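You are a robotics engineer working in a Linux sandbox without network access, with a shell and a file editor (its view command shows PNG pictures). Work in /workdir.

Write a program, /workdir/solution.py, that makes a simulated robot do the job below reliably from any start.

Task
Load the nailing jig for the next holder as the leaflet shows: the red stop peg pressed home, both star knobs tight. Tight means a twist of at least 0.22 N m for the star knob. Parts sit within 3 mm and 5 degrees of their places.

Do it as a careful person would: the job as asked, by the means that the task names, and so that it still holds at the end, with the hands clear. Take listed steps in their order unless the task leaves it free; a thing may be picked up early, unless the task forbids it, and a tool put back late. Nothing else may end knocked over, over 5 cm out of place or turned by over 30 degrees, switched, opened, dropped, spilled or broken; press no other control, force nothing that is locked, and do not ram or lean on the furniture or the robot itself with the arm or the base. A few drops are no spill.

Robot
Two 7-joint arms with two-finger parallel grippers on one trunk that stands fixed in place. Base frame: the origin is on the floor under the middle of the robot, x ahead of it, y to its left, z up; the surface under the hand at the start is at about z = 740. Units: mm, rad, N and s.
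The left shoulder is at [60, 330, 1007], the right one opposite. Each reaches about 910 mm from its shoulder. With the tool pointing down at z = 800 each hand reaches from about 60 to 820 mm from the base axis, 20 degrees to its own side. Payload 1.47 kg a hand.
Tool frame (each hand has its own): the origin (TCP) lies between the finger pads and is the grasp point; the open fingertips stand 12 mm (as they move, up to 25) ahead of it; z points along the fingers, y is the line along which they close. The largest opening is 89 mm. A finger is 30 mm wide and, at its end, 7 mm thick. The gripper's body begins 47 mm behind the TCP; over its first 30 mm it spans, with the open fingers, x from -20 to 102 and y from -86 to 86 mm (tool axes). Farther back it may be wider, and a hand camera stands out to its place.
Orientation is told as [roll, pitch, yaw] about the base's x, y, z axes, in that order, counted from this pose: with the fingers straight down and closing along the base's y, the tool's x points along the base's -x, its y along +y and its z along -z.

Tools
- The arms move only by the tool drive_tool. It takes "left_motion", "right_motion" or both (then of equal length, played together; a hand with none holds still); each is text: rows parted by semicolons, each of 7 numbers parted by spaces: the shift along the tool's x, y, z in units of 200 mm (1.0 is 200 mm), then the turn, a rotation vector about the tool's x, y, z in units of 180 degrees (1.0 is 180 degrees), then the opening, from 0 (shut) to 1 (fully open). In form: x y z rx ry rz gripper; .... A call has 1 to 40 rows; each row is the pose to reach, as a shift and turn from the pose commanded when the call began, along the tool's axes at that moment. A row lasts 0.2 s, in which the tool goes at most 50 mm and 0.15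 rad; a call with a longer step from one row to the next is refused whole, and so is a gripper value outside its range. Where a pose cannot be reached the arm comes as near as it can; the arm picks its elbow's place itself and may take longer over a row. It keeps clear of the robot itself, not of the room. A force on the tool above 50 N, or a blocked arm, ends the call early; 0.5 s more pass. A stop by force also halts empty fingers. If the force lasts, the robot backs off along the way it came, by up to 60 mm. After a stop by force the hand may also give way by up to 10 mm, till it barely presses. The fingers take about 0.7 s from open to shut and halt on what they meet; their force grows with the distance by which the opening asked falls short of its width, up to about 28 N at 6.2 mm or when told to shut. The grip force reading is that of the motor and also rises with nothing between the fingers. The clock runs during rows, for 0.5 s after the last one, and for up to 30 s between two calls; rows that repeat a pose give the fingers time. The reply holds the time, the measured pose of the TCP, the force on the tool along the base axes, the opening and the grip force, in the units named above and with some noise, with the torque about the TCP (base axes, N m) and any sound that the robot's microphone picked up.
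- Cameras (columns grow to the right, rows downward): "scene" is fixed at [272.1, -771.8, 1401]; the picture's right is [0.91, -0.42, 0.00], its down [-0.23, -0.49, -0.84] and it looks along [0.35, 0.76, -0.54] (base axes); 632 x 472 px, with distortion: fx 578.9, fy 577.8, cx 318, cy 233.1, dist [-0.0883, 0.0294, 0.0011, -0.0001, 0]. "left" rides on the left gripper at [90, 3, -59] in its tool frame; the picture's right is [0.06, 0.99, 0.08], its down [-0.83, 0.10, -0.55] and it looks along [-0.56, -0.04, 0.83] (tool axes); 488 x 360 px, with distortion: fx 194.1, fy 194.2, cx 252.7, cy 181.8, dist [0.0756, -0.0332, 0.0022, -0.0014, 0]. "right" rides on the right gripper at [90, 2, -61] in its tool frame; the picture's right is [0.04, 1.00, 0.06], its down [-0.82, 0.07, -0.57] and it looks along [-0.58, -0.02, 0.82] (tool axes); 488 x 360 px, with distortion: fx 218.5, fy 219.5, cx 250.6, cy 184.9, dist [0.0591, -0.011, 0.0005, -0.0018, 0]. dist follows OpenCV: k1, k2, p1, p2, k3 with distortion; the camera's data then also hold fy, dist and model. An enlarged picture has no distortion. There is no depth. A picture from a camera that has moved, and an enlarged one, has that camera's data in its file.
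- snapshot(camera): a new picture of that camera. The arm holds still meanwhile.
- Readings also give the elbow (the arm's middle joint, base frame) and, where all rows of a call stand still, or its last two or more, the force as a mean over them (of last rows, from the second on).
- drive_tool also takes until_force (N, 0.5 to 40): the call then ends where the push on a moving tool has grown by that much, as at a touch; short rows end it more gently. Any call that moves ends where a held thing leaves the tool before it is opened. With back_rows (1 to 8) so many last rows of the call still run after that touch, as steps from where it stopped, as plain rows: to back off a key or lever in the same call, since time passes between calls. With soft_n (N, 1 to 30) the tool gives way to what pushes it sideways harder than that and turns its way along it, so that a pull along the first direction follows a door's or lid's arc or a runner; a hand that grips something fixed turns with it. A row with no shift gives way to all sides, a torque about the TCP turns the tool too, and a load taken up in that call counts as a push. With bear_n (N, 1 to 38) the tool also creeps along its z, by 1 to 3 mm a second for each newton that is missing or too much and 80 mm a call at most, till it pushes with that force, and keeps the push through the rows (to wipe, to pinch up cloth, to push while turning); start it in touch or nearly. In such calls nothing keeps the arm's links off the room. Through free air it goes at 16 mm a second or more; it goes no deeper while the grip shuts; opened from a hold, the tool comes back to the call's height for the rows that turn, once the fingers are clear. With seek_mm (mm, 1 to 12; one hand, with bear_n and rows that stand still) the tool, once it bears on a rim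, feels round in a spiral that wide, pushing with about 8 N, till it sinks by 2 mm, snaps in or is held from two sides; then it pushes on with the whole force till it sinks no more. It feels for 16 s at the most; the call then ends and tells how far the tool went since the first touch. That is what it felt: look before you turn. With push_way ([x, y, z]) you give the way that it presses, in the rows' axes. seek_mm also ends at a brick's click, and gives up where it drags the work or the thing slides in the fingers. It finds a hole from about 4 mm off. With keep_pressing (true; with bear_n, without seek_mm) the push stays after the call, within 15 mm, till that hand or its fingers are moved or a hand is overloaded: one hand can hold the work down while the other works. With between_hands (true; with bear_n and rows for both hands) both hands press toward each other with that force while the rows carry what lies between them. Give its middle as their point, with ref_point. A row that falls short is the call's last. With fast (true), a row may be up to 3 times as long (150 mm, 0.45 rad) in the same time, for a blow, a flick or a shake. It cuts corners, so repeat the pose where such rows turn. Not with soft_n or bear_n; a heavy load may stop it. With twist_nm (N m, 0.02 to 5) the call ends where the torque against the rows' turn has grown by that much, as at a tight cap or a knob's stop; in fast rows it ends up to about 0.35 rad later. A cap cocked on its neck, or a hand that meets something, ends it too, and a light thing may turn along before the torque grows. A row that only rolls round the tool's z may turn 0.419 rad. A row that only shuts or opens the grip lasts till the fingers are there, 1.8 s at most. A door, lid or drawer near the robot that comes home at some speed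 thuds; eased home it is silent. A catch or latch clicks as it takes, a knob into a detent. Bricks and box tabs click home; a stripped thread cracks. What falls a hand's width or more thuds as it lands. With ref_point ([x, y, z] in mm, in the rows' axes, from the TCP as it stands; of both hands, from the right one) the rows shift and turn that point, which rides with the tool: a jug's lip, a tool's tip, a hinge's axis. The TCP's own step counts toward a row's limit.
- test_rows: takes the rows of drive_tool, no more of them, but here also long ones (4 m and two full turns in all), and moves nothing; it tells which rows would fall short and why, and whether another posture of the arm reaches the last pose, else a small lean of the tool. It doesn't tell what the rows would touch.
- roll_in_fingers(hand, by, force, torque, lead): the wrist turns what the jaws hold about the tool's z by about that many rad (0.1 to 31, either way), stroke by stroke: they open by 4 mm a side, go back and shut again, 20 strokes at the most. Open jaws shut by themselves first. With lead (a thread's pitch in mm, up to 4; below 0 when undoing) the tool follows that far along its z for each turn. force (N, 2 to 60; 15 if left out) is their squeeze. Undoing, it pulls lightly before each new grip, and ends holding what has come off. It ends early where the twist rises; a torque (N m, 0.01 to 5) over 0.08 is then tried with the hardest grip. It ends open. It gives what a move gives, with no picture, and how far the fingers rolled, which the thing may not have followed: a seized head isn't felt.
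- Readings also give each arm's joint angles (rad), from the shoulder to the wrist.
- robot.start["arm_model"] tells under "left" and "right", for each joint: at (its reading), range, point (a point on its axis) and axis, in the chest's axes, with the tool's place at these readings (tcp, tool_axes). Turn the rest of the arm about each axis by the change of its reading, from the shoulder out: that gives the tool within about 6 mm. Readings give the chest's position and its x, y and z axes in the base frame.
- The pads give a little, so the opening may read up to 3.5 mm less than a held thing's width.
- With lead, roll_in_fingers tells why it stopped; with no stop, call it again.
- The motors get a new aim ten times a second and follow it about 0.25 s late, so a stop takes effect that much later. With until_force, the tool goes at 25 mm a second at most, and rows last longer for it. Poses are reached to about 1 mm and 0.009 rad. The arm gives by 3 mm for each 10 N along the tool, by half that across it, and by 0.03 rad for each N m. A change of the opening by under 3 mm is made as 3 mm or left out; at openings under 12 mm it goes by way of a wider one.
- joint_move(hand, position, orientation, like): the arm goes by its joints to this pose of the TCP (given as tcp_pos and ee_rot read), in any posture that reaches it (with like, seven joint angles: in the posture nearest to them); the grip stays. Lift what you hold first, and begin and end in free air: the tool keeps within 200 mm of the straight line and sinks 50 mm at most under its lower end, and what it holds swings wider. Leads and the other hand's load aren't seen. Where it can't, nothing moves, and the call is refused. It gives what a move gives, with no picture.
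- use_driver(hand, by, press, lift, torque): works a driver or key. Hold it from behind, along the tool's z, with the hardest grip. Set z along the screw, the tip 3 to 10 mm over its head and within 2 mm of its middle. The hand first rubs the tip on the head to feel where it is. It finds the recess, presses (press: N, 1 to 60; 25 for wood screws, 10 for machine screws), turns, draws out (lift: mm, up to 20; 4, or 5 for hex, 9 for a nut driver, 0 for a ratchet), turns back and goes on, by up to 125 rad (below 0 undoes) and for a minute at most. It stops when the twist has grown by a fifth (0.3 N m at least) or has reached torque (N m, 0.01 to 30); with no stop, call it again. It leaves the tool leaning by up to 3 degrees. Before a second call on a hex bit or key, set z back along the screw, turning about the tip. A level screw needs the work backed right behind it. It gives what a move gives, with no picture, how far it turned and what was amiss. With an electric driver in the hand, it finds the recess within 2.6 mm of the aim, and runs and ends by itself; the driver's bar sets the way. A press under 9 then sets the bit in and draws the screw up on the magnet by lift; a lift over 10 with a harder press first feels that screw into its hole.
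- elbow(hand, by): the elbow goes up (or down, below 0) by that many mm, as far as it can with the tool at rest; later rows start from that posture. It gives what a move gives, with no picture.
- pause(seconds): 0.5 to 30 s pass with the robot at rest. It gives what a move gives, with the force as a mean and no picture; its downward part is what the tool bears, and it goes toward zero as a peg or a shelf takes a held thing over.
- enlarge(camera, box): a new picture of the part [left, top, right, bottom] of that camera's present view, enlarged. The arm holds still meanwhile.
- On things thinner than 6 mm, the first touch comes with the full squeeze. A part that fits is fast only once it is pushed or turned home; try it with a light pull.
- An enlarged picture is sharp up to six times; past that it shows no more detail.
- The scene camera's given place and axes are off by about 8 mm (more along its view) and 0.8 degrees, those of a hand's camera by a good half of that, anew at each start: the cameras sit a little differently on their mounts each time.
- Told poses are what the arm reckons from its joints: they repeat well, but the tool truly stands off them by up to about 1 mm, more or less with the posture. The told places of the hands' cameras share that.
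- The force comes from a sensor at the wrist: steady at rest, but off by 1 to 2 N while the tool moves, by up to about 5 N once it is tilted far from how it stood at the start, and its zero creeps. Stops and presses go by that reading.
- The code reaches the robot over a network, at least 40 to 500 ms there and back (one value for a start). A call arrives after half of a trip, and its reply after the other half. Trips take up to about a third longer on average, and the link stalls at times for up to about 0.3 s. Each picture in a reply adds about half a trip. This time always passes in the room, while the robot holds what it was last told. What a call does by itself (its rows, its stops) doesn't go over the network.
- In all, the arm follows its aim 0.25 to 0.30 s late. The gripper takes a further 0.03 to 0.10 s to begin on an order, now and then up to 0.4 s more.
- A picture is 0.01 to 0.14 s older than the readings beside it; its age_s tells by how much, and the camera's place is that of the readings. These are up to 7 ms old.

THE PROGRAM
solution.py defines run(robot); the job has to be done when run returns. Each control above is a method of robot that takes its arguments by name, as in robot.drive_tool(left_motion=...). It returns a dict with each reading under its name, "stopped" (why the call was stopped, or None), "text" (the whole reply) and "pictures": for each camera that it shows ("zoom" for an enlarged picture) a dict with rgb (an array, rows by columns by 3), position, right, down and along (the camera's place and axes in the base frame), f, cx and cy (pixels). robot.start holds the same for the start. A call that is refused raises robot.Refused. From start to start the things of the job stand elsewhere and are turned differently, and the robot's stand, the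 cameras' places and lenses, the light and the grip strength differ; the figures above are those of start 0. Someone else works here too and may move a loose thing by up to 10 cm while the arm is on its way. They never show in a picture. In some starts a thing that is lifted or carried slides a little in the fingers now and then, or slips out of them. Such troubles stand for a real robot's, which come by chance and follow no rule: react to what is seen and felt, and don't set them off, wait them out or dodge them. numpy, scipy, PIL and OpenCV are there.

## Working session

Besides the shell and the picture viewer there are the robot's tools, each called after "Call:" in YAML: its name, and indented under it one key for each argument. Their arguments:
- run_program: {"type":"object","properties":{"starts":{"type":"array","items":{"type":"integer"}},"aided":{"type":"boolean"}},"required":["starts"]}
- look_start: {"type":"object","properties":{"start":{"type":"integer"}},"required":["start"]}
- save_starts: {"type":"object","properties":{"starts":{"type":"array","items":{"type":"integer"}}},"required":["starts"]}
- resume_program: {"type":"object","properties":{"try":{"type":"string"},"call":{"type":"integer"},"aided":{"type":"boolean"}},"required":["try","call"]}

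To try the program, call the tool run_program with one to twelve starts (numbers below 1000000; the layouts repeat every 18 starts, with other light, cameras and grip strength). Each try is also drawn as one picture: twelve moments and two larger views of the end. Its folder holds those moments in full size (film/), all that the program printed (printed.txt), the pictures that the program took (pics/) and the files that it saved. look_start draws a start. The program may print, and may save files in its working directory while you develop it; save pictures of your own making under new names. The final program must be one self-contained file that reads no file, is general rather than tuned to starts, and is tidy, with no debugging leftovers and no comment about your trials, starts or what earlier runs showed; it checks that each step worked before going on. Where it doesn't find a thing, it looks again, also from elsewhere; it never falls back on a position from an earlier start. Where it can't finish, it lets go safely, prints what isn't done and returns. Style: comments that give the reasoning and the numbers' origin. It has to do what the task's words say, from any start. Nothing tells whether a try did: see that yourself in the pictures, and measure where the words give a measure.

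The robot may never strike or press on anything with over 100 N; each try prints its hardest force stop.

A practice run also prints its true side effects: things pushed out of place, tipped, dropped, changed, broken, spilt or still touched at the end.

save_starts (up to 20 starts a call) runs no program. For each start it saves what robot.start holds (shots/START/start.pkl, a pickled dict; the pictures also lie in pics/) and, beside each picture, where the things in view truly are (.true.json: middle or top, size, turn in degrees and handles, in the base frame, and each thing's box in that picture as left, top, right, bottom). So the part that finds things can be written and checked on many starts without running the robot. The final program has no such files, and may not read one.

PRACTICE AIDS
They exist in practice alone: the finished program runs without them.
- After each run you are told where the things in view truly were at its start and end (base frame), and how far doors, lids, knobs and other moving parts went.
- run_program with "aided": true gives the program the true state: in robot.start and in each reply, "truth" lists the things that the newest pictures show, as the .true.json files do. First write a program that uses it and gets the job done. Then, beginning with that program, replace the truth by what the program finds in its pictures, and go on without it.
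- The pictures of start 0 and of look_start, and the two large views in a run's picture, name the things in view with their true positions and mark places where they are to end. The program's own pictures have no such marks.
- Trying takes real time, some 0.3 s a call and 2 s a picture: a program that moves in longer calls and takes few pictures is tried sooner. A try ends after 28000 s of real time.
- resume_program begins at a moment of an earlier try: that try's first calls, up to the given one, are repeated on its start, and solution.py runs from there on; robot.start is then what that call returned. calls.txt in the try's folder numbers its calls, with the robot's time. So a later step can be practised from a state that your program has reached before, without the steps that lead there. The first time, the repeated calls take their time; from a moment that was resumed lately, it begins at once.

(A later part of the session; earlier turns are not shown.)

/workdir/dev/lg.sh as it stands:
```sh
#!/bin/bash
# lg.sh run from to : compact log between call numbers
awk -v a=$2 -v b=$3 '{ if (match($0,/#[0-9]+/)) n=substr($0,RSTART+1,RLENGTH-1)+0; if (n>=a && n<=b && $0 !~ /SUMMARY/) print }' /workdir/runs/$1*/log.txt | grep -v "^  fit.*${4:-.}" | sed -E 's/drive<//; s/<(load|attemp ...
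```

```bash
cd /workdir/dev; ./lg.sh 027_start32 290 400
```

```text
 #290 t433 r open_to<release [673.8 48.6 881.3] yaw -85.8 tilt 9.9 F [0. -0.1 0.1] op 40.9 
 #291 t435 r go<release [674. 41.7 917.1] yaw -85.8 tilt 9.9 F [0.2 -0.3 0.] op 40.9 
 see #295 examine guide 0.67 at [674. 53.4 844.7] yaw -85.8 moved [0.17 0.34 -0.08] [0.5 -0.19 -0.12] 
 EXAMINE #295 nail guide (array([0.02, -0.87, 0.2]), '0.3')
== step 8 seat the left knob call #295 cpu 57
 WAY straight ('left', 'cost 0.0', 'w 33.6 op 57.6', 'tips', array([0., 0., 4.]), 'tilt 0 yaw -68') cpu 0.2
 WAY straight ('left', 'cost 0.0', 'w 33.6 op 57.6', 'tips', array([0., 0., 4.]), 'tilt 0 yaw -108') cpu 0.2
 #296 t441 r swing<travel<park<pick [449.8 -249.9 1069.2] yaw 44.7 tilt 28.1 F [0.2 0.1 0.3] op 40.9 
 #297 t443 l swing<travel<pick<fetch [516.8 -18.8 905.8] yaw -107.9 tilt 0.1 F [0.6 0. 0.] op 60.1 
 #298 t444 l open_to<pick<fetch [516. -18.1 905.4] yaw -107.6 tilt 0.2 F [0.3 -0.1 0.] op 57.4 
 see #299 sight knob 0.77 at [517.1 -16.4 751.4] yaw 12.4 moved [1.04 1.15 -0.5] [-0.08 0.03 -0.04] 
 #300 t449 l go<take<pick [517.1 -16.5 814.8] yaw -107.6 tilt 0.2 F [0.4 -0.1 0.] op 57.4 uf5 
 see #301 sight knob 0.01 at [517.1 -16.3 751.4] yaw 12.4 moved [0.03 0.02 0.] [-0. 0. 0.] 
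Could not seat the left knob: it is no longer where it was.
 #302 t452 l recover<run [517. -16.6 814.9] yaw -107.6 tilt 0.2 F [0.4 -0.1 0.] op 57.4 {'seconds': 1.5} 
 #303 t455 l go<recover [516.7 -16.4 864.8] yaw -107.6 tilt 0.2 F [0.3 0.1 0.2] op 57.4 uf10 
== step 8 seat the left knob call #303 cpu 59
 #304 t456 l go<travel<park [516.9 -16.4 906.] yaw -107.6 tilt 0.2 F [0.4 0. -0.1] op 57.4 
 #305 t458 l swing<travel<park<visit [449.7 250.7 1070.8] yaw -45.2 tilt 28.1 F [-0.3 0. 0.5] op 57.4 
 #306 t464 r swing<travel<visit<survey [539.9 -120.2 1059.7] yaw -20.1 tilt 0.2 F [0.1 -0.1 0.2] op 40.9 
 see #308 sight knob 0.72 at [538.4 76.7 749.7] yaw 10.2 moved [-0.37 1.08 0.14] [-0.08 0.03 4.03] 
 WAY straight ('left', 'cost 0.0', 'w 33.6 op 57.6', 'tips', array([0., 0., 4.]), 'tilt 0 yaw -128') cpu 0.3
 WAY straight ('left', 'cost 0.6', 'w 33.6 op 57.6', 'tips', array([0., 0., 4.]), 'tilt 0 yaw -50') cpu 0.3
 #309 t473 r swing<travel<park<pick [449.8 -249.6 1069.7] yaw 45.2 tilt 27.9 F [-0.1 0.2 0.2] op 40.9 
 #310 t476 l swing<travel<pick<fetch [483.8 -112.6 906.5] yaw -128.1 tilt 0.1 F [0.3 0.2 0.2] op 57.4 
 #311 t477 l open_to<pick<fetch [483.9 -112. 906.4] yaw -127.9 tilt 0.0 F [0.4 0. 0.1] op 57.4 
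 see #312 sight knob 0.80 at [484.1 -111.5 751.6] yaw 52.3 moved [0.37 0.21 1.18] [-0.02 -0.13 0.26] 
 #313 t482 l go<take<pick [483.6 -111.5 815.4] yaw -127.9 tilt 0.0 F [0.2 -0.2 -0.1] op 57.4 uf5 
 see #314 sight knob 0.72 at [484.4 -111.2 750.9] yaw 52.2 moved [0.39 -0.07 -0.7] [0.02 0.04 -0.11] 
 #315 t484 l go<take<pick [484.3 -111.5 809.4] yaw -127.9 tilt 0.0 F [0.5 -0.1 -0.2] op 57.4 uf5 
 #316 t487 l feel<take<pick [484.8 -111.4 779.4] yaw -127.9 tilt 0.0 F [0.5 0. 0.] op 57.4 uf5 
 #317 t488 l open_to<take<pick [484.8 -111.4 779.4] yaw -127.9 tilt 0.0 F [0.4 -0.1 0.1] op 34.1 
 #318 t491 l go<pick<fetch [484.6 -110.9 819.8] yaw -127.9 tilt 0.0 F [0.5 -0.1 -0.1] op 34.1 uf35 
 WAY placing ('left', 'cost 0.0', 'w 33.6 op 57.6', 'tips', array([0., 0., 4.]), 'tilt 0 yaw -86') cpu 0.1
 #319 t492 l go<travel<visit [484.6 -111.1 913.] yaw -127.9 tilt 0.0 F [0.4 0. -0.5] op 34.1 
 #320 t494 l swing<travel<visit<lower [670.2 121.5 912.6] yaw -85.9 tilt 0.2 F [0.5 -0.1 -0.3] op 34.1 
 see #324 measure knob 0.79 at [670.2 121.1 883.1] yaw 94.3 moved [-0.3 -0. -1.01] [-0.12 -0.01 0.05] 
 #325 t501 l go<lower [670. 122.6 893.] yaw -85.9 tilt 0.2 F [0.4 0.1 -0.3] op 34.1 uf4 
 see #329 measure knob 0.76 at [670. 122. 863.3] yaw 94.3 moved [-0.2 -0.02 -0.15] [-0.06 0.19 0.04] 
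 #330 t505 l go<lower [670. 122.6 893.1] yaw -85.9 tilt 0.2 F [0.6 0. -0.1] op 34.1 uf4 
 #331 t507 l feel<lower [669.6 122.8 887.8] yaw -85.9 tilt 0.3 F [0.5 0.6 1.1] op 34.1 uf4 r5 TOUCH
 #332 t514 l engage<lower [668.5 122.1 886.7] yaw 2.1 tilt 0.3 F [-1.2 1.5 4.9] op 34.1 {'bear_n': 5} 
 #333 t517 l feel<engage<lower [668.5 122.1 886.7] yaw 2.0 tilt 0.3 F [0.6 1.6 -0.6] op 34.1 uf9 r10 TOUCH
 #334 t518 l go<engage<lower [668.5 122.1 886.7] yaw 2.0 tilt 0.3 F [0.6 1. -0.2] op 34.1 
 #335 t519 l open_to<release [668.9 121.7 886.9] yaw 2.0 tilt 0.5 F [0.4 0.1 -0.2] op 58.0 
 #336 t521 l go<release [669.1 121.5 926.3] yaw 2.0 tilt 0.5 F [0.4 0.2 -0.1] op 58.0 
== step 9 tighten the left knob call #336 cpu 71
 #337 t528 l swing<travel<visit<tighten [669.8 122. 919.4] yaw -58.0 tilt 0.1 F [0.6 0.1 0.] op 58.0 
 #338 t529 l open_to<tighten [669.8 122. 919.5] yaw -58.0 tilt 0.1 F [0.4 0.2 -0.1] op 48.0 
 #339 t530 l go<tighten [669.5 121.8 905.2] yaw -58.0 tilt 0.1 F [0.4 -0.1 0.1] op 48.0 uf4 
 #340 t534 l feel<tighten [669.5 121.7 885.5] yaw -57.5 tilt 0.1 F [0.5 -0.1 0.] op 48.0 uf4 
 #341 t535 l open_to<tighten [669.7 121.9 885.5] yaw -57.5 tilt 0.1 F [0.5 0.3 0.4] op 34.1 
 #342 t601 l tighten<run [669.9 122.3 882.5] yaw -8.0 tilt 0.8 F [0.4 -0.1 0.2] op 50.8 {'by': 25.0, 'torque': 0.33, 'lead': np.float64(1.419045158564142)} fingers rolled: 21.118 | strokes: 7
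 #343 t669 l tighten<run [669.5 122.2 880.9] yaw 169.0 tilt 0.8 F [0.2 0. -0.4] op 51.1 {'by': 25.0, 'torque': 0.33, 'lead': np.float64(1.419045158564142)} fingers rolled: 13.474 | strokes: 7 | stopped: the twi
 #344 t670 l open_to<tighten [669.5 122.2 880.9] yaw 169.0 tilt 0.8 F [0.3 0.1 -0.4] op 47.1 
 #345 t672 l go<tighten [668.9 122. 920.7] yaw 169.0 tilt 0.8 F [0.4 -0.2 -0.2] op 47.1 
 see #348 examine knob 0.60 at [669.4 122. 850.9] yaw -55.9 moved [-0.11 0.36 -7.05] [0.09 -0. 121.95] 
 EXAMINE #348 left knob (array([0.1 , -0.16, -0.06]), '0.3')
== step 10 seat the right knob call #348 cpu 74
 WAY straight ('right', 'cost 0.0', 'w 33.6 op 57.6', 'tips', array([0., 0., 4.]), 'tilt 0 yaw 10') cpu 0.7
 #349 t678 l swing<travel<park<pick [449.5 249.8 1070.1] yaw -44.7 tilt 28.2 F [-0.3 -0.4 -0.3] op 47.1 
 #350 t685 r swing<travel<pick<fetch [538.6 77.4 908.8] yaw 10.3 tilt 0.0 F [0. -0.2 0.] op 40.9 
 #351 t686 r open_to<pick<fetch [538.4 77. 908.9] yaw 10.3 tilt 0.0 F [0.2 -0.5 0.] op 57.7 
 see #352 sight knob 0.70 at [538.9 77.5 749.8] yaw 10.3 moved [0.68 0.71 0.11] [-0.02 -0.08 0.03] 
 #353 t691 r go<take<pick [538.7 77.9 812.9] yaw 10.3 tilt 0.0 F [0.2 0. 0.] op 57.7 uf5 
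 see #355 sight knob 0.74 at [538.9 77.6 749.6] yaw 10.4 moved [-0.04 0.07 -0.14] [-0.13 0.16 0.13] 
 #356 t694 r go<take<pick [539.2 77.5 807.8] yaw 10.3 tilt 0.4 F [0.2 -0.2 0.1] op 57.7 uf5 
 #357 t696 r feel<take<pick [538.9 78.3 791.4] yaw 10.5 tilt 0.1 F [-0.9 -1.2 2.1] op 58.0 uf5 r10 TOUCH
Could not seat the right knob: the fingers met something.
 #358 t698 l recover<run [450. 249.8 1070.1] yaw -44.9 tilt 28.1 F [-0.4 -0.2 0.] op 47.1 {'seconds': 1.5} 
 #359 t701 r go<recover [539.1 77.8 841.2] yaw 10.4 tilt 0.2 F [-0.1 -0.4 0.] op 57.7 uf10 
== step 10 seat the right knob call #359 cpu 77
 #360 t702 r go<travel<visit [538.8 78. 907.4] yaw 10.4 tilt 0.3 F [0.2 -0.2 -0.2] op 57.7 
 #361 t704 r swing<travel<visit<survey [539.4 -120.1 1059.] yaw -20.0 tilt 0.2 F [0.2 -0.4 0.1] op 57.7 
 see #363 sight knob 0.73 at [538.6 76.6 750.5] yaw 10.5 moved [0.9 0.64 0.03] [-0.08 0.04 -1.24] 
 WAY straight ('right', 'cost 0.0', 'w 33.6 op 57.6', 'tips', array([0., 0., 4.]), 'tilt 0 yaw 11') cpu 0.4
 #364 t708 r swing<travel<pick<fetch [538.6 77.6 907.4] yaw 10.5 tilt 0.2 F [0.3 -0.1 0.8] op 57.7 
 #365 t709 r open_to<pick<fetch [538.6 76.6 906.4] yaw 10.5 tilt 0.1 F [0.1 -0.5 0.1] op 57.7 
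 see #366 sight knob 0.68 at [538.6 77.4 750.5] yaw 10.3 moved [0.16 0.74 0.01] [0.02 -0.09 -0.19] 
 #367 t714 r go<take<pick [538.3 77.4 813.5] yaw 10.6 tilt 0.1 F [0. -0.2 -0.1] op 57.7 uf5 
 see #369 sight knob 0.74 at [538.7 77.6 750.] yaw 10.4 moved [0.1 0.22 -0.49] [0.05 0.14 0.05] 
 #370 t716 r go<take<pick [538.5 77.6 808.] yaw 10.6 tilt 0.1 F [-0.2 -0.5 0.2] op 57.7 uf5 
 #371 t719 r feel<take<pick [538.9 78.5 791.6] yaw 10.6 tilt 0.3 F [-0.2 -1. 1.] op 57.7 uf5 r10 TOUCH
Could not seat the right knob: the fingers met something.
 #372 t721 l recover<run [450. 249.8 1070.3] yaw -44.9 tilt 28.1 F [-0.3 -0.2 -0.2] op 47.1 {'seconds': 1.5} 
 #373 t724 r go<recover [538.9 77.8 840.9] yaw 10.1 tilt 0.4 F [0.2 -0.4 -0.1] op 57.7 uf10 
== step 10 seat the right knob call #373 cpu 81
 #374 t725 r go<travel<visit [538.5 78.1 906.3] yaw 10.2 tilt 0.2 F [0.3 -0.3 -0.2] op 57.7 
 #375 t732 r swing<travel<visit<survey [479.2 -270. 1059.8] yaw 25.1 tilt 0.3 F [-0.1 -0.3 -0.2] op 57.7 
 see #377 sight knob 0.64 at [537.5 74.8 750.4] yaw 10.5 moved [0.42 2.12 0.08] [-0.06 -0.01 -0.69] 
 WAY straight ('right', 'cost 0.2', 'w 33.6 op 57.6', 'tips', array([0., 0., 4.]), 'tilt 0 yaw 10') cpu 0.2
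 #378 t741 r swing<travel<pick<fetch [537.9 74.9 907.1] yaw 10.7 tilt 0.2 F [-0.1 -0.5 0.3] op 57.7 
 #379 t742 r open_to<pick<fetch [537.8 74.8 907.2] yaw 10.6 tilt 0.2 F [-0.3 -0.3 0.6] op 57.7 
 see #380 sight knob 0.69 at [538.6 77.6 750.5] yaw 10.2 moved [1.63 2.62 0.08] [-0.01 -0.05 -0.26] 
 #381 t747 r go<take<pick [538.3 77.5 813.9] yaw 10.1 tilt 0.2 F [-0.1 0.1 0.2] op 57.7 uf5 
 see #383 sight knob 0.72 at [538.6 77.7 750.] yaw 10.4 moved [-0.05 0.05 -0.51] [0.03 0.17 0.18] 
 #384 t750 r go<take<pick [538.5 77.9 808.5] yaw 10.1 tilt 0.2 F [-0.2 -0.6 0.] op 57.7 uf5 
 #385 t752 r feel<take<pick [538.9 78.3 791.5] yaw 10.7 tilt 0.3 F [0.3 -0.9 1.4] op 57.7 uf5 r11 TOUCH
Could not seat the right knob: the fingers met something.
 #386 t754 l recover<run [450. 249.8 1070.3] yaw -44.9 tilt 28.1 F [-0.2 0.1 0.] op 47.1 {'seconds': 1.5} 
 #387 t757 r go<recover [538.6 78. 841.4] yaw 10.7 tilt 0.3 F [-0.1 -0.2 0.2] op 57.7 uf10 
== step 10 seat the right knob call #387 cpu 85
 #388 t759 r go<travel<visit [538.4 78.4 906.9] yaw 10.7 tilt 0.3 F [0. -0.4 0.] op 57.7 
 #389 t760 r swing<travel<visit<survey [500.1 -200.6 1060.3] yaw 0.0 tilt 0.3 F [0.2 -0.4 0.3] op 57.7 
 see #391 sight knob 0.65 at [538.3 76. 750.5] yaw 10.8 moved [1.44 1.12 0.08] [0.02 -0.03 -1.42] 
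 WAY straight ('right', 'cost 0.2', 'w 33.6 op 57.6', 'tips', array([0., 0., 4.]), 'tilt 0 yaw -49') cpu 0.5
 #392 t765 r swing<travel<pick<fetch [538.5 75.9 907.] yaw -49.3 tilt 0.2 F [-0.3 -0.5 0.1] op 57.7 
 #393 t766 r open_to<pick<fetch [538.5 76.2 906.9] yaw -49.2 tilt 0.2 F [-0.5 -0.3 0.] op 57.7 
 see #394 sight knob 0.68 at [539.1 77.7 750.4] yaw 10.5 moved [1.04 1.55 -0.01] [-0.14 -0.03 -0.29] 
 #395 t771 r go<take<pick [538.3 78. 813.4] yaw -49.2 tilt 0.1 F [0. -0.3 0.2] op 57.7 uf5 
 see #397 sight knob 0.71 at [539.2 77.7 749.9] yaw 10.5 moved [0.14 -0.11 -0.58] [-0.01 0. 0.] 
 #398 t774 r go<take<pick [539.6 78.1 808.7] yaw -49.8 tilt 0.1 F [-0.1 -0.3 0.] op 57.7 uf5 
 #399 t777 r feel<take<pick [539.3 77.3 778.3] yaw -49.7 tilt 0.1 F [0.1 -0.4 0.1] op 57.7 uf5 
 #400 t778 r open_to<take<pick [539. 77.7 778.1] yaw -49.7 tilt 0.2 F [-0.1 -0.4 0.4] op 34.1 
```

View /workdir/runs/027_start32/film.png

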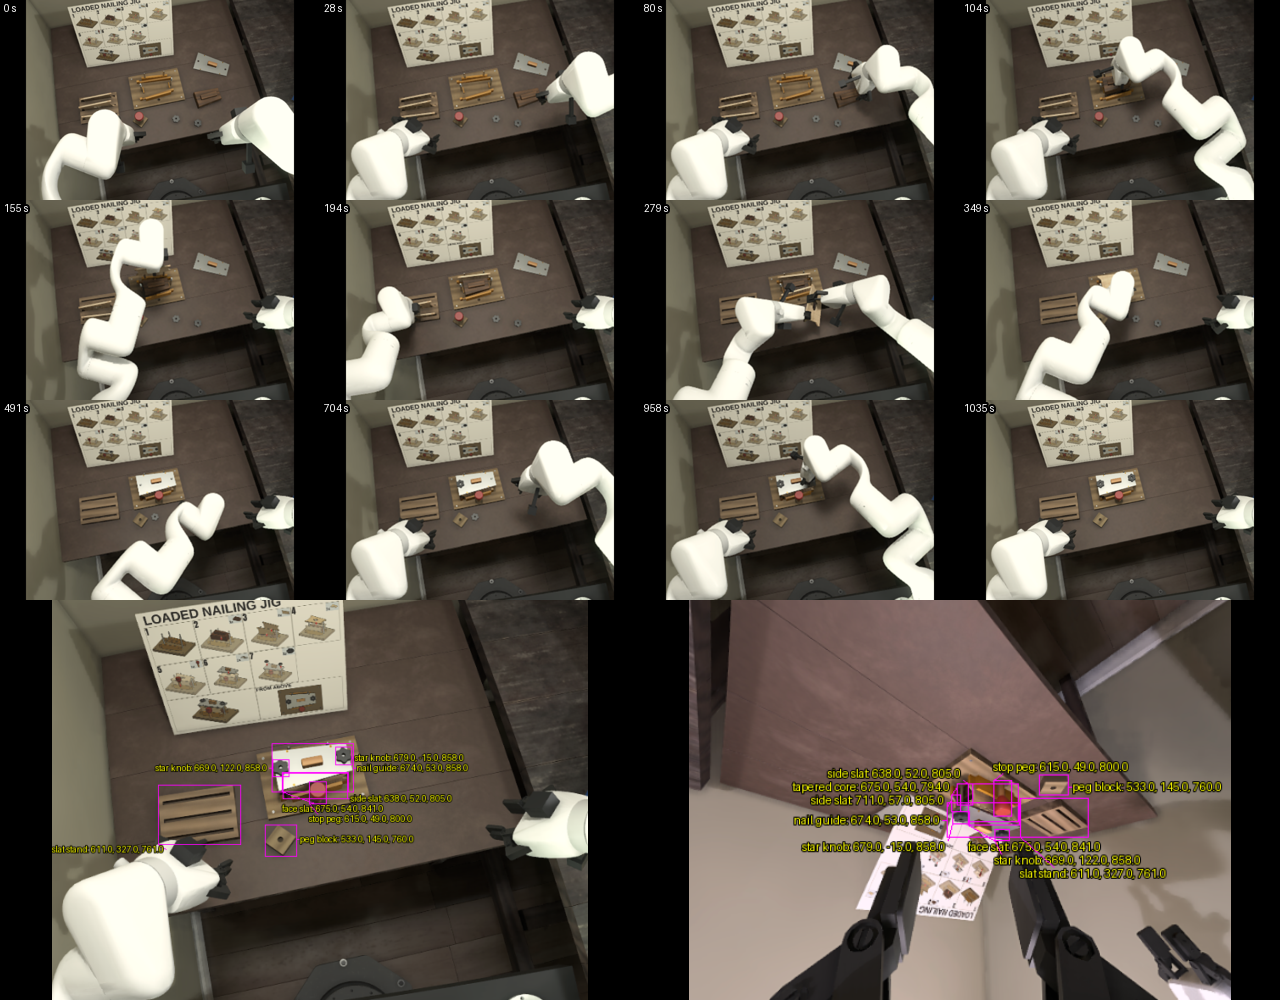

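```bash
cd /workdir/dev; for r in ../runs/027_*; do echo $r; grep "sight block" $r/log.txt | cut -c1-80; done; grep -n "BLOCK\|block" src/p2*; ls ../runs/027_start29/ov | sed -n 30,60p
```

```text
../runs/027_start18
  see #42 sight block 0.75 at [388.1 325.5 740.4] yaw -2.8 moved [0.19 0.59 1.71
../runs/027_start20
  see #42 sight block 0.50 at [379.8 331.2 742.6] yaw 0.3 moved [ 0.3  -0.45 -0.
../runs/027_start22
  see #42 sight block 0.86 at [531.5 119.7 736.5] yaw 55.8 moved [ 0.58 -1.   -1
../runs/027_start23
  see #42 sight block 0.22 at [405.  320.8 739.4] yaw -2.9 moved [ 0.23  0.   -0
  see #43 sight block 0.35 at [401.6 259.1 739.4] yaw 86.9 moved [1.   0.06 0.01
  see #44 sight block 0.35 at [401.6 259.1 739.5] yaw -3.1 moved [0.21 1.32 0.02
  see #45 sight block 0.13 at [449.5 206.2 739.4] yaw -2.2 moved [-0.1  0.1 -0. 
../runs/027_start27
  see #42 sight block 0.79 at [510.4  14.5 742.9] yaw 73.0 moved [ 0.43 -0.29 -0
../runs/027_start29
  see #42 sight block 0.46 at [391.8 316.  737.3] yaw -1.0 moved [ 0.26 -4.34  1
../runs/027_start31
  see #42 sight block 0.64 at [508.2  58.8 742.2] yaw 84.1 moved [-0.06 -0.72 -1
../runs/027_start32
  see #42 sight block 0.62 at [379.2 334.5 748.7] yaw 4.2 moved [ 0.68  1.82 -1.
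../runs/027_start33
  see #42 sight block 0.65 at [482.   89.5 746.3] yaw 77.7 moved [ 0.74  0.07 -0
../runs/027_start34
  see #42 sight block 0.52 at [404.3 264.8 740.7] yaw 1.7 moved [ 1.23  1.09 -1.
../runs/027_start35
  see #42 sight block 0.83 at [530.6  65.2 740.9] yaw 83.6 moved [ 0.28 -0.59 -0
../runs/027_start37
  see #42 sight block 0.43 at [392.6 333.6 741.3] yaw 90.6 moved [-0.19 -0.39 -0
  see #43 sight block 0.42 at [392.5 333.5 741.4] yaw 0.6 moved [0.38 0.27 0.01]
  see #44 sight block 0.37 at [392.9 271.7 741.3] yaw 90.4 moved [0.38 0.05 0.02
  see #45 sight block 0.36 at [392.9 271.7 741.3] yaw 0.5 moved [0.18 0.56 0.01]
20:BLOCK_TOP = 21.8
165:    "block": Shape().prism(oblong(26.25, 26.25), 0, BLOCK_TOP),
101_measure_side_29.jpg
109_examine_side_30.jpg
117_sight_side_31.jpg
120_sight_side_32.jpg
130_measure_side_33.jpg
135_measure_side_34.jpg
143_examine_side_35.jpg
151_sight_face_36.jpg
154_sight_face_37.jpg
166_sight_face_38.jpg
174_sight_face_39.jpg
216_scour_face_40.jpg
218_sight_face_41.jpg
221_sight_rack_42.jpg
227_sight_rack_43.jpg
228_sight_rack_44.jpg
229_sight_rack_45.jpg
230_sight_rack_46.jpg
242_scour_face_47.jpg
244_sight_face_48.jpg
249_sight_face_49.jpg
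263_scour_face_50.jpg
265_sight_face_51.jpg
272_sight_face_52.jpg
275_sight_face_53.jpg
287_sight_face_54.jpg
290_sight_face_55.jpg
302_measure_face_56.jpg
307_measure_face_57.jpg
315_examine_face_58.jpg
320_sight_peg_59.jpg
```

```bash
cd /workdir/dev; cat st.py; python st.py 027_start29 154_ 166_ 174_
```

```text
# st.py run pattern... : stack overlays into a.png
import sys,glob,numpy as np
from PIL import Image
run=glob.glob('/workdir/runs/'+sys.argv[1]+'*')[0]
fs=[f for p in sys.argv[2:] for f in sorted(glob.glob(run+'/ov/'+p+'*'))]
ims=[Image.open(f) for f in fs]; W=1952; x=y=0; pos=[]
for i in ims:
    if x+i.width>W and x: x=0;y+=360
    pos.append((x,y)); x+=i.width
o=Image.new('RGB',(max(p[0]+i.width for p,i in zip(pos,ims)),y+360))
from PIL import ImageDraw
for p,i,f in zip(pos,ims,fs): o.paste(i,p); ImageDraw.Draw(o).text((p[0]+3,p[1]+3),f.split('/')[-1],fill=(255,255,0))
o.save('/workdir/dev/a.png'); print([f.split('/')[-1] for f in fs])
['154_sight_face_37.jpg', '166_sight_face_38.jpg', '174_sight_face_39.jpg']
```

View /workdir/dev/a.png

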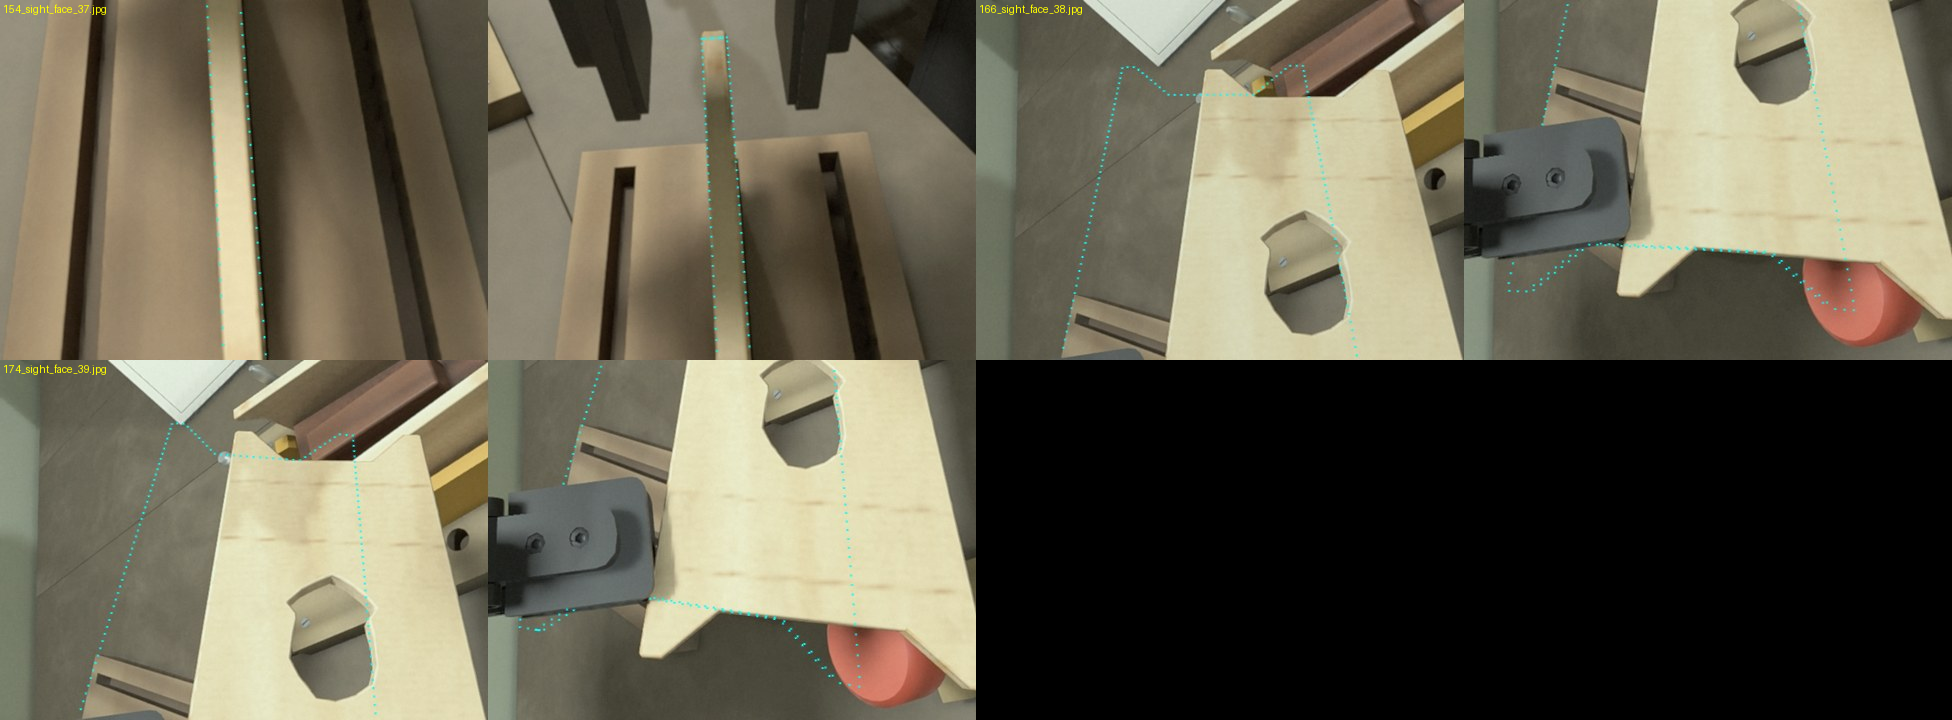

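```bash
cd /workdir/dev; cat src/p3_vision.py
```

```text
# --------------------------------------------------------------------------
# Seeing. Colours change from start to start, so things are known by their edges alone.
# --------------------------------------------------------------------------
class Body:
    """A shape at a pose: in the base frame, or in the tool frame of the arm that carries it."""

    def __init__(self, shape, pose, scale=1.0, arm=None):
        self.shape, self.pose, self.scale, self.arm = shape, pose, scale, arm
        self.play = spread(2.5, 2)         # how far off the pose may be when it is next looked at
        self.kind = KINDS.get(shape)
        self.racked = False
        self.stray = False                 # it has fallen or was left lying askew

    def surface(self, spacing):
        return apply(self.pose, self.shape.surface(spacing) * self.scale)

    def matrix(self, view):
        """From the shape's own coordinates to those of the view's camera."""
        if self.arm is view.arm:
            T = inv(view.arm.mount @ view.arm.fix) @ self.pose
        else:
            T = inv(view.camera) @ (view.tools[self.arm] @ self.pose if self.arm else self.pose)
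        return T @ np.diag([self.scale] * 3 + [1.0])


class Outlook:
    """What a hand's camera has before it, with the hands as they stand now."""

    def __init__(self, arm, arms):
        self.arm, self.told = arm, arm.tool @ arm.mount
        self.tools = {other: other.tool for other in arms}
        self.slack = np.eye(4)             # how far the arm truly stood off its told pose
        self.f, self.centre = arm.lens["f"], np.array([arm.lens["cx"], arm.lens["cy"]])
        self.size = np.array(arm.lens["rgb"].shape[1::-1])
        self.fingers = Body(finger_shape(arm.opening), np.eye(4), arm=arm)
        self.screens = [Body(hand_shape(other.opening), np.eye(4), arm=other) for other in arms]
        self.screens += [Body(shape, np.eye(4), arm=other) for other in arms if other is not arm
                         for shape in (finger_shape(other.opening), other.camera)]

    @property
    def camera(self):
        return self.told @ self.slack @ self.arm.fix

    def project(self, q):
        return self.centre + self.f * q[..., :2] / np.maximum(q[..., 2:], 1.0)

    def visible(self, body, others, spacing):
        """The body's edge points that show: in its own frame, the camera's, and the picture's."""
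        samples, T = body.shape.samples(spacing), body.matrix(self)
        q = apply(T, samples["point"])
        at = self.project(q)
        along = samples["along"] @ T[:3, :3].T
        along = along[:, :2] - q[:, :2] / np.maximum(q[:, 2:], 1.0) * along[:, 2:]
        shown = np.flatnonzero(
            faces_us(samples, q @ T[:3, :3]) & (q[:, 2] > 20) & (np.linalg.norm(along, axis=1) > 0.25)
            & np.all((at > 4) & (at < self.size - 5), axis=1))
        cover = dict.fromkeys([body, self.fingers, *others, *self.screens])
        faces = np.concatenate([apply(b.matrix(self), b.shape.triangles()) for b in cover])
        shown = shown[~hidden(q[shown], faces)]
        return samples["point"][shown], q[shown], at[shown], unit(along[shown])


class View(Outlook):
    """An enlarged picture; those have no distortion."""

    def __init__(self, arm, arms, picture):
        super().__init__(arm, arms)
        self.told = camera_pose(picture)
        self.f, self.centre = picture["f"], np.array([picture["cx"], picture["cy"]])
        self.lens = np.array([[self.f, 0, self.centre[0]], [0, self.f, self.centre[1]], [0, 0, 1]])
        self.stand = (arm, *np.round(arm.aim[:3, 3]))    # views from one stand share its slack
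        self.rgb = np.asarray(picture["rgb"])
        self.size = np.array(self.rgb.shape[1::-1])
        # The square root evens out contrast and grain between bright and dark parts.
        self.image = cv2.GaussianBlur(np.sqrt(255.0 * (self.rgb.astype(np.float32) + 4)), (0, 0), 0.8)
        self.grain = float(np.median(np.linalg.norm(self.image[2:] - self.image[:-2], axis=2))) / 2

    def without(self, bodies):
        """The image with these bodies and the hands blanked out."""
        mask = np.zeros(self.image.shape[:2], np.uint8)
        for body in (*bodies, self.fingers, *self.screens):
            faces = apply(body.matrix(self), body.shape.triangles())
            for face in self.project(faces[faces[..., 2].min(1) > 10]):
                cv2.fillConvexPoly(mask, np.round(face).astype(np.int32), 1)
        return np.where(mask[..., None], np.float32(np.nan), self.image)

    def edges_near(self, at, along, reach):
        """Colour steps across each edge point, within reach px: their offsets and strengths 0..1."""
        normal = np.c_[-along[:, 1], along[:, 0]]
        offsets = np.arange(-reach - 2.0, reach + 2.5)
        profile = 0.0
        for aside in (-2, 0, 2):
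            grid = ((at + aside * along)[:, None] + offsets[:, None] * normal[:, None]).astype(np.float32)
            profile += cv2.remap(self.image, grid, None, cv2.INTER_CUBIC, borderMode=cv2.BORDER_REPLICATE)
        slope = np.linalg.norm(profile[:, 2:] - profile[:, :-2], axis=2) / 6
        before, peak, after = slope[:, :-2], slope[:, 1:-1], slope[:, 2:]
        strength = np.clip((peak - 1.2 * self.grain) / (4 * self.grain + 4), 0, 1)
        strength *= (peak > before) & (peak >= after)
        place = offsets[2:-2] + 0.5 * (before - after) / np.minimum(before - 2 * peak + after, -1e-6)
        return normal, place, strength


def faces_us(samples, rays):
    """An edge shows if one of its faces does; on a rounded surface, if just one does."""
    front = np.einsum("nkj,nj->nk", samples["normals"], rays) < 0
    return np.where(samples["smooth"], front[:, 0] != front[:, 1], front.any(1))


def hidden(points, faces):
    """Which points (camera frame) lie more than 0.8 mm behind one of the triangles."""
    normal = np.cross(faces[:, 1] - faces[:, 0], faces[:, 2] - faces[:, 0])
    faces = faces[(normal * faces[:, 0]).sum(1) < -1e-3]
    if not len(faces) or not len(points):
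        return np.zeros(len(points), bool)
    solve = np.linalg.inv(faces.transpose(0, 2, 1)).astype(np.float32)
    a, b, c = (points.astype(np.float32) @ solve[:, i].T for i in range(3))
    behind = a + b + c > 1 + 0.8 / np.linalg.norm(points, axis=1, keepdims=True)
    return ((a >= 0) & (b >= 0) & (c >= 0) & behind).any(1)


def gliding(body, normal, mm, degrees):
    """The spread of a body that may slide on a plane and turn on it: on the table, between pads."""
    across = np.abs(normal @ body.pose[:3, :3]) > 0.7
    return spread(np.where(across, 0.7, mm), np.where(across, degrees, 0.6))


def fit(views, free, others=(), reaches=(3, 2, 1.2, 0.8), calibrate=False, spacing=1.5):
    """Move the free bodies {body: spread} until their edges lie on those of the pictures.

    Others only hide them. Reaches tell, round by round, how many mm away an edge is looked for.
    The first view's told pose counts as true. With calibrate, the first body's scale and the
    cameras' places on the hands are fitted too, helped by the fingers, whose place is known.
    """
    bodies, arms = list(free), list(dict.fromkeys(view.arm for view in views))
    stands = {}
    for view in views:
        stands.setdefault(view.stand, []).append(view)
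    stands = list(stands.values())
    # Told poses are good to about 0.5 mm; the camera's mount to 5 mm (more along its view)
    # and 0.5 degrees.
    prior = np.concatenate([free[body] for body in bodies]
                           + [spread(0.5, 0.08) if k else spread(1e-4, 1e-5) for k in range(len(stands))]
                           + [part * (1.0 if calibrate else 1e-5)
                              for part in [spread([5, 5, 10], 0.5)] * len(arms) + [np.array([0.05])]])
    mounts = 6 * (len(bodies) + len(stands))
    total = np.zeros(len(prior))
    for reach in reaches:
        rows, places, strengths = [], [], []
        for k, stand in enumerate(stands):
            for view in stand:
                for i, body in enumerate(bodies + [view.fingers] * calibrate):
                    own, q, at, along = view.visible(body, [*bodies, *others], spacing)
                    if len(q) < 4:
                        continue
                    mm = np.median(q[:, 2]) / view.f
                    normal, place, strength = view.edges_near(at, along, int(max(3, reach / mm + 1)))
                    # How far an edge moves across itself, in mm, when its point moves.
                    pull = np.c_[normal, -(normal * q[:, :2]).sum(1) / q[:, 2]] * view.f * mm / q[:, 2:]
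                    by_camera = -np.c_[pull, np.cross(q, pull)]
                    J = np.zeros((len(q), len(prior)))
                    J[:, mounts + 6 * arms.index(view.arm):][:, :6] = by_camera
                    if body.arm is not view.arm:
                        J[:, 6 * (len(bodies) + k):][:, :6] = by_camera
                    if i < len(bodies):
                        pull = pull @ body.matrix(view)[:3, :3]
                        J[:, 6 * i:][:, :6] = np.c_[pull / body.scale, np.cross(own, pull)]
                        J[:, -1] = (pull * own).sum(1) * (i == 0)
                    best = np.argsort(-strength * np.exp(-0.5 * (place * mm / reach) ** 2), axis=1)[:, :3]
                    rows.append(J)
                    places.append(np.take_along_axis(place, best, 1) * mm)
                    strengths.append(np.take_along_axis(strength, best, 1))
        if not rows:
            return
        J, places, strengths = (np.concatenate(v) for v in (rows, places, strengths))
        step, every = np.zeros(len(prior)), np.arange(len(J))
        for width in np.geomspace(reach / 2, reach / 5, 6):
            # Each point takes its likeliest edge; far ones count less as the width shrinks.
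            misses = places - (J @ step)[:, None]
            weights = strengths / (1 + (misses / width) ** 2) ** 2
            pick = weights.argmax(1)
            weight = weights[every, pick] * spacing / (15 * width ** 2)   # 15 mm of edge err alike
            step += np.linalg.solve((J.T * weight) @ J + np.diag(prior ** -2.0),
                                    J.T @ (weight * misses[every, pick]) - (total + step) / prior ** 2)
        total += step
        for i, body in enumerate(bodies):
            body.pose = body.pose @ step_of(step[6 * i:])
        for k, stand in enumerate(stands):
            for view in stand:
                view.slack = view.slack @ step_of(step[6 * (len(bodies) + k):])
        if calibrate:
            bodies[0].scale *= 1 + step[-1]
            for k, arm in enumerate(arms):
                arm.fix = arm.fix @ step_of(step[mounts + 6 * k:])


def support(views, body, others=(), spacing=1.5):
    """How well the pictures bear a body out, 0..1: the edge strength found on its edges, less
    what is found beside them, as on any grained surface."""
    found, count = 0.0, 0
    for view in views:
        _, q, at, along = view.visible(body, others, spacing)
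        if len(q):
            near = np.maximum(0.35 * view.f / q[:, 2:], 0.8)
            _, place, strength = view.edges_near(at, along, int(4 * near.max() + 1))
            on = (strength * (np.abs(place) < near)).max(1)
            beside = (strength * (np.abs(np.abs(place) - 3.5 * near) < near / 2)).max(1)
            found, count = found + np.sum(on - 0.5 * beside), count + len(q)
    return found / (count + 20.0 / spacing)      # a mere 20 mm of edge prove little


def edge_field(image):
    """Per pixel a complex number: twice the direction of the colour step, its strength 0..1."""
    gx, gy = (np.nan_to_num(cv2.Sobel(image, -1, *d) / 8) for d in ((1, 0), (0, 1)))
    double = ((gx * gx - gy * gy).sum(2) + 2j * (gx * gy).sum(2)).astype(np.complex64)
    size = np.sqrt(np.abs(double))
    return double / (size * (size + 3.0) + 1e-6)


def agreement(field, heading):
    """Strength times cos^8 of the angle to an edge of this heading (rad), less its mean."""
    size = np.abs(field) + 1e-6
    cosine = (field * np.exp(-2j * np.asarray(heading)).astype(np.complex64)).real / size
    return size * ((0.5 - 0.5 * cosine) ** 4 - 0.27)


def grid(ranges, cell):
    """All shifts along x, y, z within +- ranges, about cell mm apart."""
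    axes = [np.linspace(-r, r, 2 * int(round(r / c)) + 1) for r, c in zip(ranges, np.ones(3) * cell)]
    poses = np.tile(np.eye(4), (np.prod([len(a) for a in axes]), 1, 1))
    poses[:, :3, 3] = np.stack(np.meshgrid(*axes), -1).reshape(-1, 3)
    return poses


def scan(views, body, moves, others=(), cell=1.5, count=3):
    """The best few of many poses body.pose @ move, by the edges that they meet."""
    scores = np.zeros(len(moves))
    for view in views:
        own, q, _, along = view.visible(body, others, 2.0)
        if len(q) < 4:
            continue
        thin = slice(None, None, len(q) // 150 + 1)
        shrink = min(1.0, np.median(q[:, 2]) / view.f / (0.7 * cell))
        field = edge_field(cv2.resize(view.image, None, fx=shrink, fy=shrink, interpolation=cv2.INTER_AREA))
        T = body.matrix(view) @ np.diag([1 / body.scale] * 3 + [1.0]) @ moves
        q = (own[thin] * body.scale) @ T[:, :3, :3].transpose(0, 2, 1) + T[:, None, :3, 3]
        at = np.floor((view.project(q) + 0.5) * shrink).astype(int)
        inside = np.all((at >= 0) & (at < field.shape[::-1]), axis=2)
        met = field[at[..., 1] * inside, at[..., 0] * inside] * inside
        scores += agreement(met, np.arctan2(along[thin, 1], along[thin, 0])).sum(1) * thin.step
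    corners = body.shape.corners() @ moves[:, :3, :3].transpose(0, 2, 1) + moves[:, None, :3, 3]
    found = []
    for _ in range(count):
        best = scores.argmax()
        found.append(body.pose @ moves[best])
        scores[np.abs(corners - corners[best]).max((1, 2)) < 1.7 * cell] = -np.inf
    return found


def choose(views, body, poses, uncertain, others=(), reaches=(3, 2, 1.2, 0.8)):
    """Fit the body from each of these poses and keep the one borne out best; gives its support.
    The first is the likeliest: another has to be clearly better."""
    results = []
    for pose, move in product(poses, [np.eye(4)] + body.shape.rivals):
        body.pose = pose @ scaled(move, body.scale)
        for view in views:
            view.slack = np.eye(4)
        fit(views, {body: uncertain}, others, reaches)
        results.append((support(views, body, others), body.pose, [view.slack for view in views]))
    best, body.pose, slacks = max(results, key=lambda result: result[0] + 0.03 * (result is results[0]))
    for view, slack in zip(views, slacks):
        view.slack = slack
    return best


def search(view, body, yaws, low, high, count, known=()):
    """The best count places for a body that lies as it does, anywhere between two corners (x, y).

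    The edges that it shows from above are slid over top views of the picture, one top view for
    each height, and score where they meet edges of the same direction.
    """
    cell, bins = 2.0, 12
    rest = body.pose @ np.diag([body.scale] * 3 + [1.0])
    rest[:2, 3] = 0.0
    samples = body.shape.samples(2.0)
    points, along = apply(rest, samples["point"]), unit(samples["along"] @ rest[:3, :3].T)
    eye = np.array([0.0, 0.0, rest[2, 3] + 400.0])
    shown = np.flatnonzero(faces_us(samples, (points - eye) @ rest[:3, :3]) & (np.abs(along[:, 2]) < 0.3))
    shown = shown[~hidden(points[shown] - eye, apply(rest, body.shape.triangles()) - eye)]
    shown = shown[::len(shown) // 200 + 1]
    points, along = points[shown], along[shown]
    rim = int(np.linalg.norm(points[:, :2], axis=1).max() / cell) + 2
    nx, ny = ((np.asarray(high) - low) / cell).astype(int) + 1
    spots = np.array([points[:, :2] @ turn(EZ, yaw)[:2, :2].T for yaw in yaws]) / cell
    spots = np.round(spots).astype(int) + rim
    headings = np.degrees(np.arctan2(along[:, 1], along[:, 0])) + np.asarray(yaws)[:, None]
    headings = np.round(headings * bins / 180).astype(int) % bins
    heights = np.round(points[:, 2] / 3)
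    image = view.without(known)
    # Short edges count as much as long ones, or any long straight line would score well.
    lengthwise = np.abs(along[:, 0]) > np.abs(along[:, 1])
    weights = np.where(lengthwise, 0.5 / max(lengthwise.sum(), 1), 0.5 / max((~lengthwise).sum(), 1))
    scores = np.zeros((len(yaws), ny, nx), np.float32)
    for height in np.unique(heights):
        layer = np.flatnonzero(heights == height)
        corner = np.r_[np.asarray(low) - rim * cell, points[layer, 2].mean(), 1.0]
        warp = view.lens @ (inv(view.camera) @ np.c_[[cell, 0, 0, 0], [0, cell, 0, 0], corner])[:3]
        top = cv2.warpPerspective(image, warp, (nx + 2 * rim, ny + 2 * rim), borderValue=[np.nan] * 3,
                                  flags=cv2.INTER_LINEAR | cv2.WARP_INVERSE_MAP)
        field = edge_field(top)
        answers = [agreement(field, np.pi * k / bins) for k in range(bins)]
        for score, spot, heading in zip(scores, spots[:, layer], headings[:, layer]):
            for (x, y), k, weight in zip(spot, heading, weights[layer]):
                cv2.scaleAdd(answers[k][y:y + ny, x:x + nx], weight, score, score)
    found = []
    for _ in range(count):
        k, y, x = np.unravel_index(scores.argmax(), scores.shape)
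        pose = turn(EZ, yaws[k]) @ body.pose
        pose[:2, 3] = np.asarray(low) + cell * np.array([x, y])
        found.append((scores[k, y, x], pose))
        alike = np.abs(wrap(np.asarray(yaws) - yaws[k])) < 40
        scores[alike, max(y - 5, 0):y + 6, max(x - 5, 0):x + 6] = -np.inf
    return found


def relief(views, heights):
    """Points in space on the first view's edges. The other views, taken from beside it, are laid
    over it by way of one level plane after another: at a point's own height they all agree."""
    def window(image):
        return cv2.GaussianBlur(cv2.transform(image * image, np.ones((1, 3))), (9, 9), 1.8)[rows, columns]
    first, eye = views[0], views[0].camera[:3, 3]
    rays = first.camera[:3, :3] @ np.linalg.inv(first.lens)
    rows, columns = np.nonzero(cv2.Canny(cv2.convertScaleAbs(first.image), 8 * first.grain + 4,
                                         12 * first.grain + 10, L2gradient=True))
    own, *details = [view.without([]) - cv2.GaussianBlur(view.image, (0, 0), 3) for view in views]
    misfit = np.zeros((len(heights), len(rows)))
    for (layer, height), (view, detail) in product(zip(misfit, heights), zip(views[1:], details)):
        plane = np.outer(eye - view.camera[:3, 3], EZ) + (height - eye[2]) * np.eye(3)
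        laid = cv2.warpPerspective(detail, view.lens @ view.camera[:3, :3].T @ plane @ rays, own.shape[1::-1],
                                   flags=cv2.INTER_LINEAR | cv2.WARP_INVERSE_MAP, borderValue=[np.nan] * 3)
        # 0 for equal patches, 1 for unrelated ones; capped, as one view may have the point hidden.
        layer += np.fmin(window(own - laid) / (window(own) + window(laid)), 0.5) / len(details)
    least, height = misfit.min(0), heights[misfit.argmin(0)]
    rival = np.where(np.abs(heights[:, None] - height) > 8, misfit, 1.0).min(0)
    rays = np.c_[columns, rows, np.ones(len(rows))] @ rays.T
    points = eye + rays * ((height - eye[2]) / rays[:, 2])[:, None]
    return points[(least < 0.2) & (rival > least + 0.08)]


def clumps(points, radius, count):
    """The fullest few balls of this radius; points with hardly a neighbour are noise."""
    def crowd(radius):
        return cKDTree(points).query_ball_point(points, radius, return_length=True)
    points = points[crowd(5) > 5]
    for _ in range(count):
        if len(points) < 25:
            return
        inside = np.linalg.norm(points - points[crowd(0.7 * radius).argmax()], axis=1) < 1.6 * radius
        if inside.sum() >= 25:
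            yield points[inside]
        points = points[~inside]


def matches(points, body, floor, count):
    """The best few poses above the floor that lay the body's surface through these points: from
    many turns of it, each point is drawn again and again to the nearest spot of the surface."""
    surface = body.shape.surface(1.5) * body.scale
    tree, points = cKDTree(surface), points[::len(points) // 120 + 1]
    turns = Rotation.random(200, 0).as_matrix()
    origins = points.mean(0) - turns @ surface.mean(0)
    # The points were seen from above: they tell where its top is, not its middle.
    origins[:, 2] = np.percentile(points[:, 2], 97) - (turns[:, 2] @ surface[::11].T).max(1)
    for width in np.geomspace(15, 1.5, 50):
        distances, nearest = tree.query((points - origins[:, None]) @ turns, eps=0.2)
        weights = 1 / (1 + (distances / width) ** 2) ** 2
        shares = (weights / weights.sum(1, keepdims=True))[..., None]
        seen, own = (shares * points).sum(1), (shares * surface[nearest]).sum(1)
        U, _, V = np.linalg.svd((shares * (points - seen[:, None])).transpose(0, 2, 1) @ surface[nearest])
        U[..., 2] *= np.linalg.det(U @ V)[:, None]
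        turns = U @ V
        origins = seen - np.einsum("nij,nj->ni", turns, own)
    found = []
    for k in np.argsort(-weights.sum(1)):
        pose = frame(*turns[k].T, origins[k])
        spots = apply(pose, surface[::23])
        if (len(found) < count and spots[:, 2].min() > floor - 5
                and all(tree.query(apply(inv(other), spots))[0].max() > 4 for other in found)):
            found.append(pose)
    return found
```

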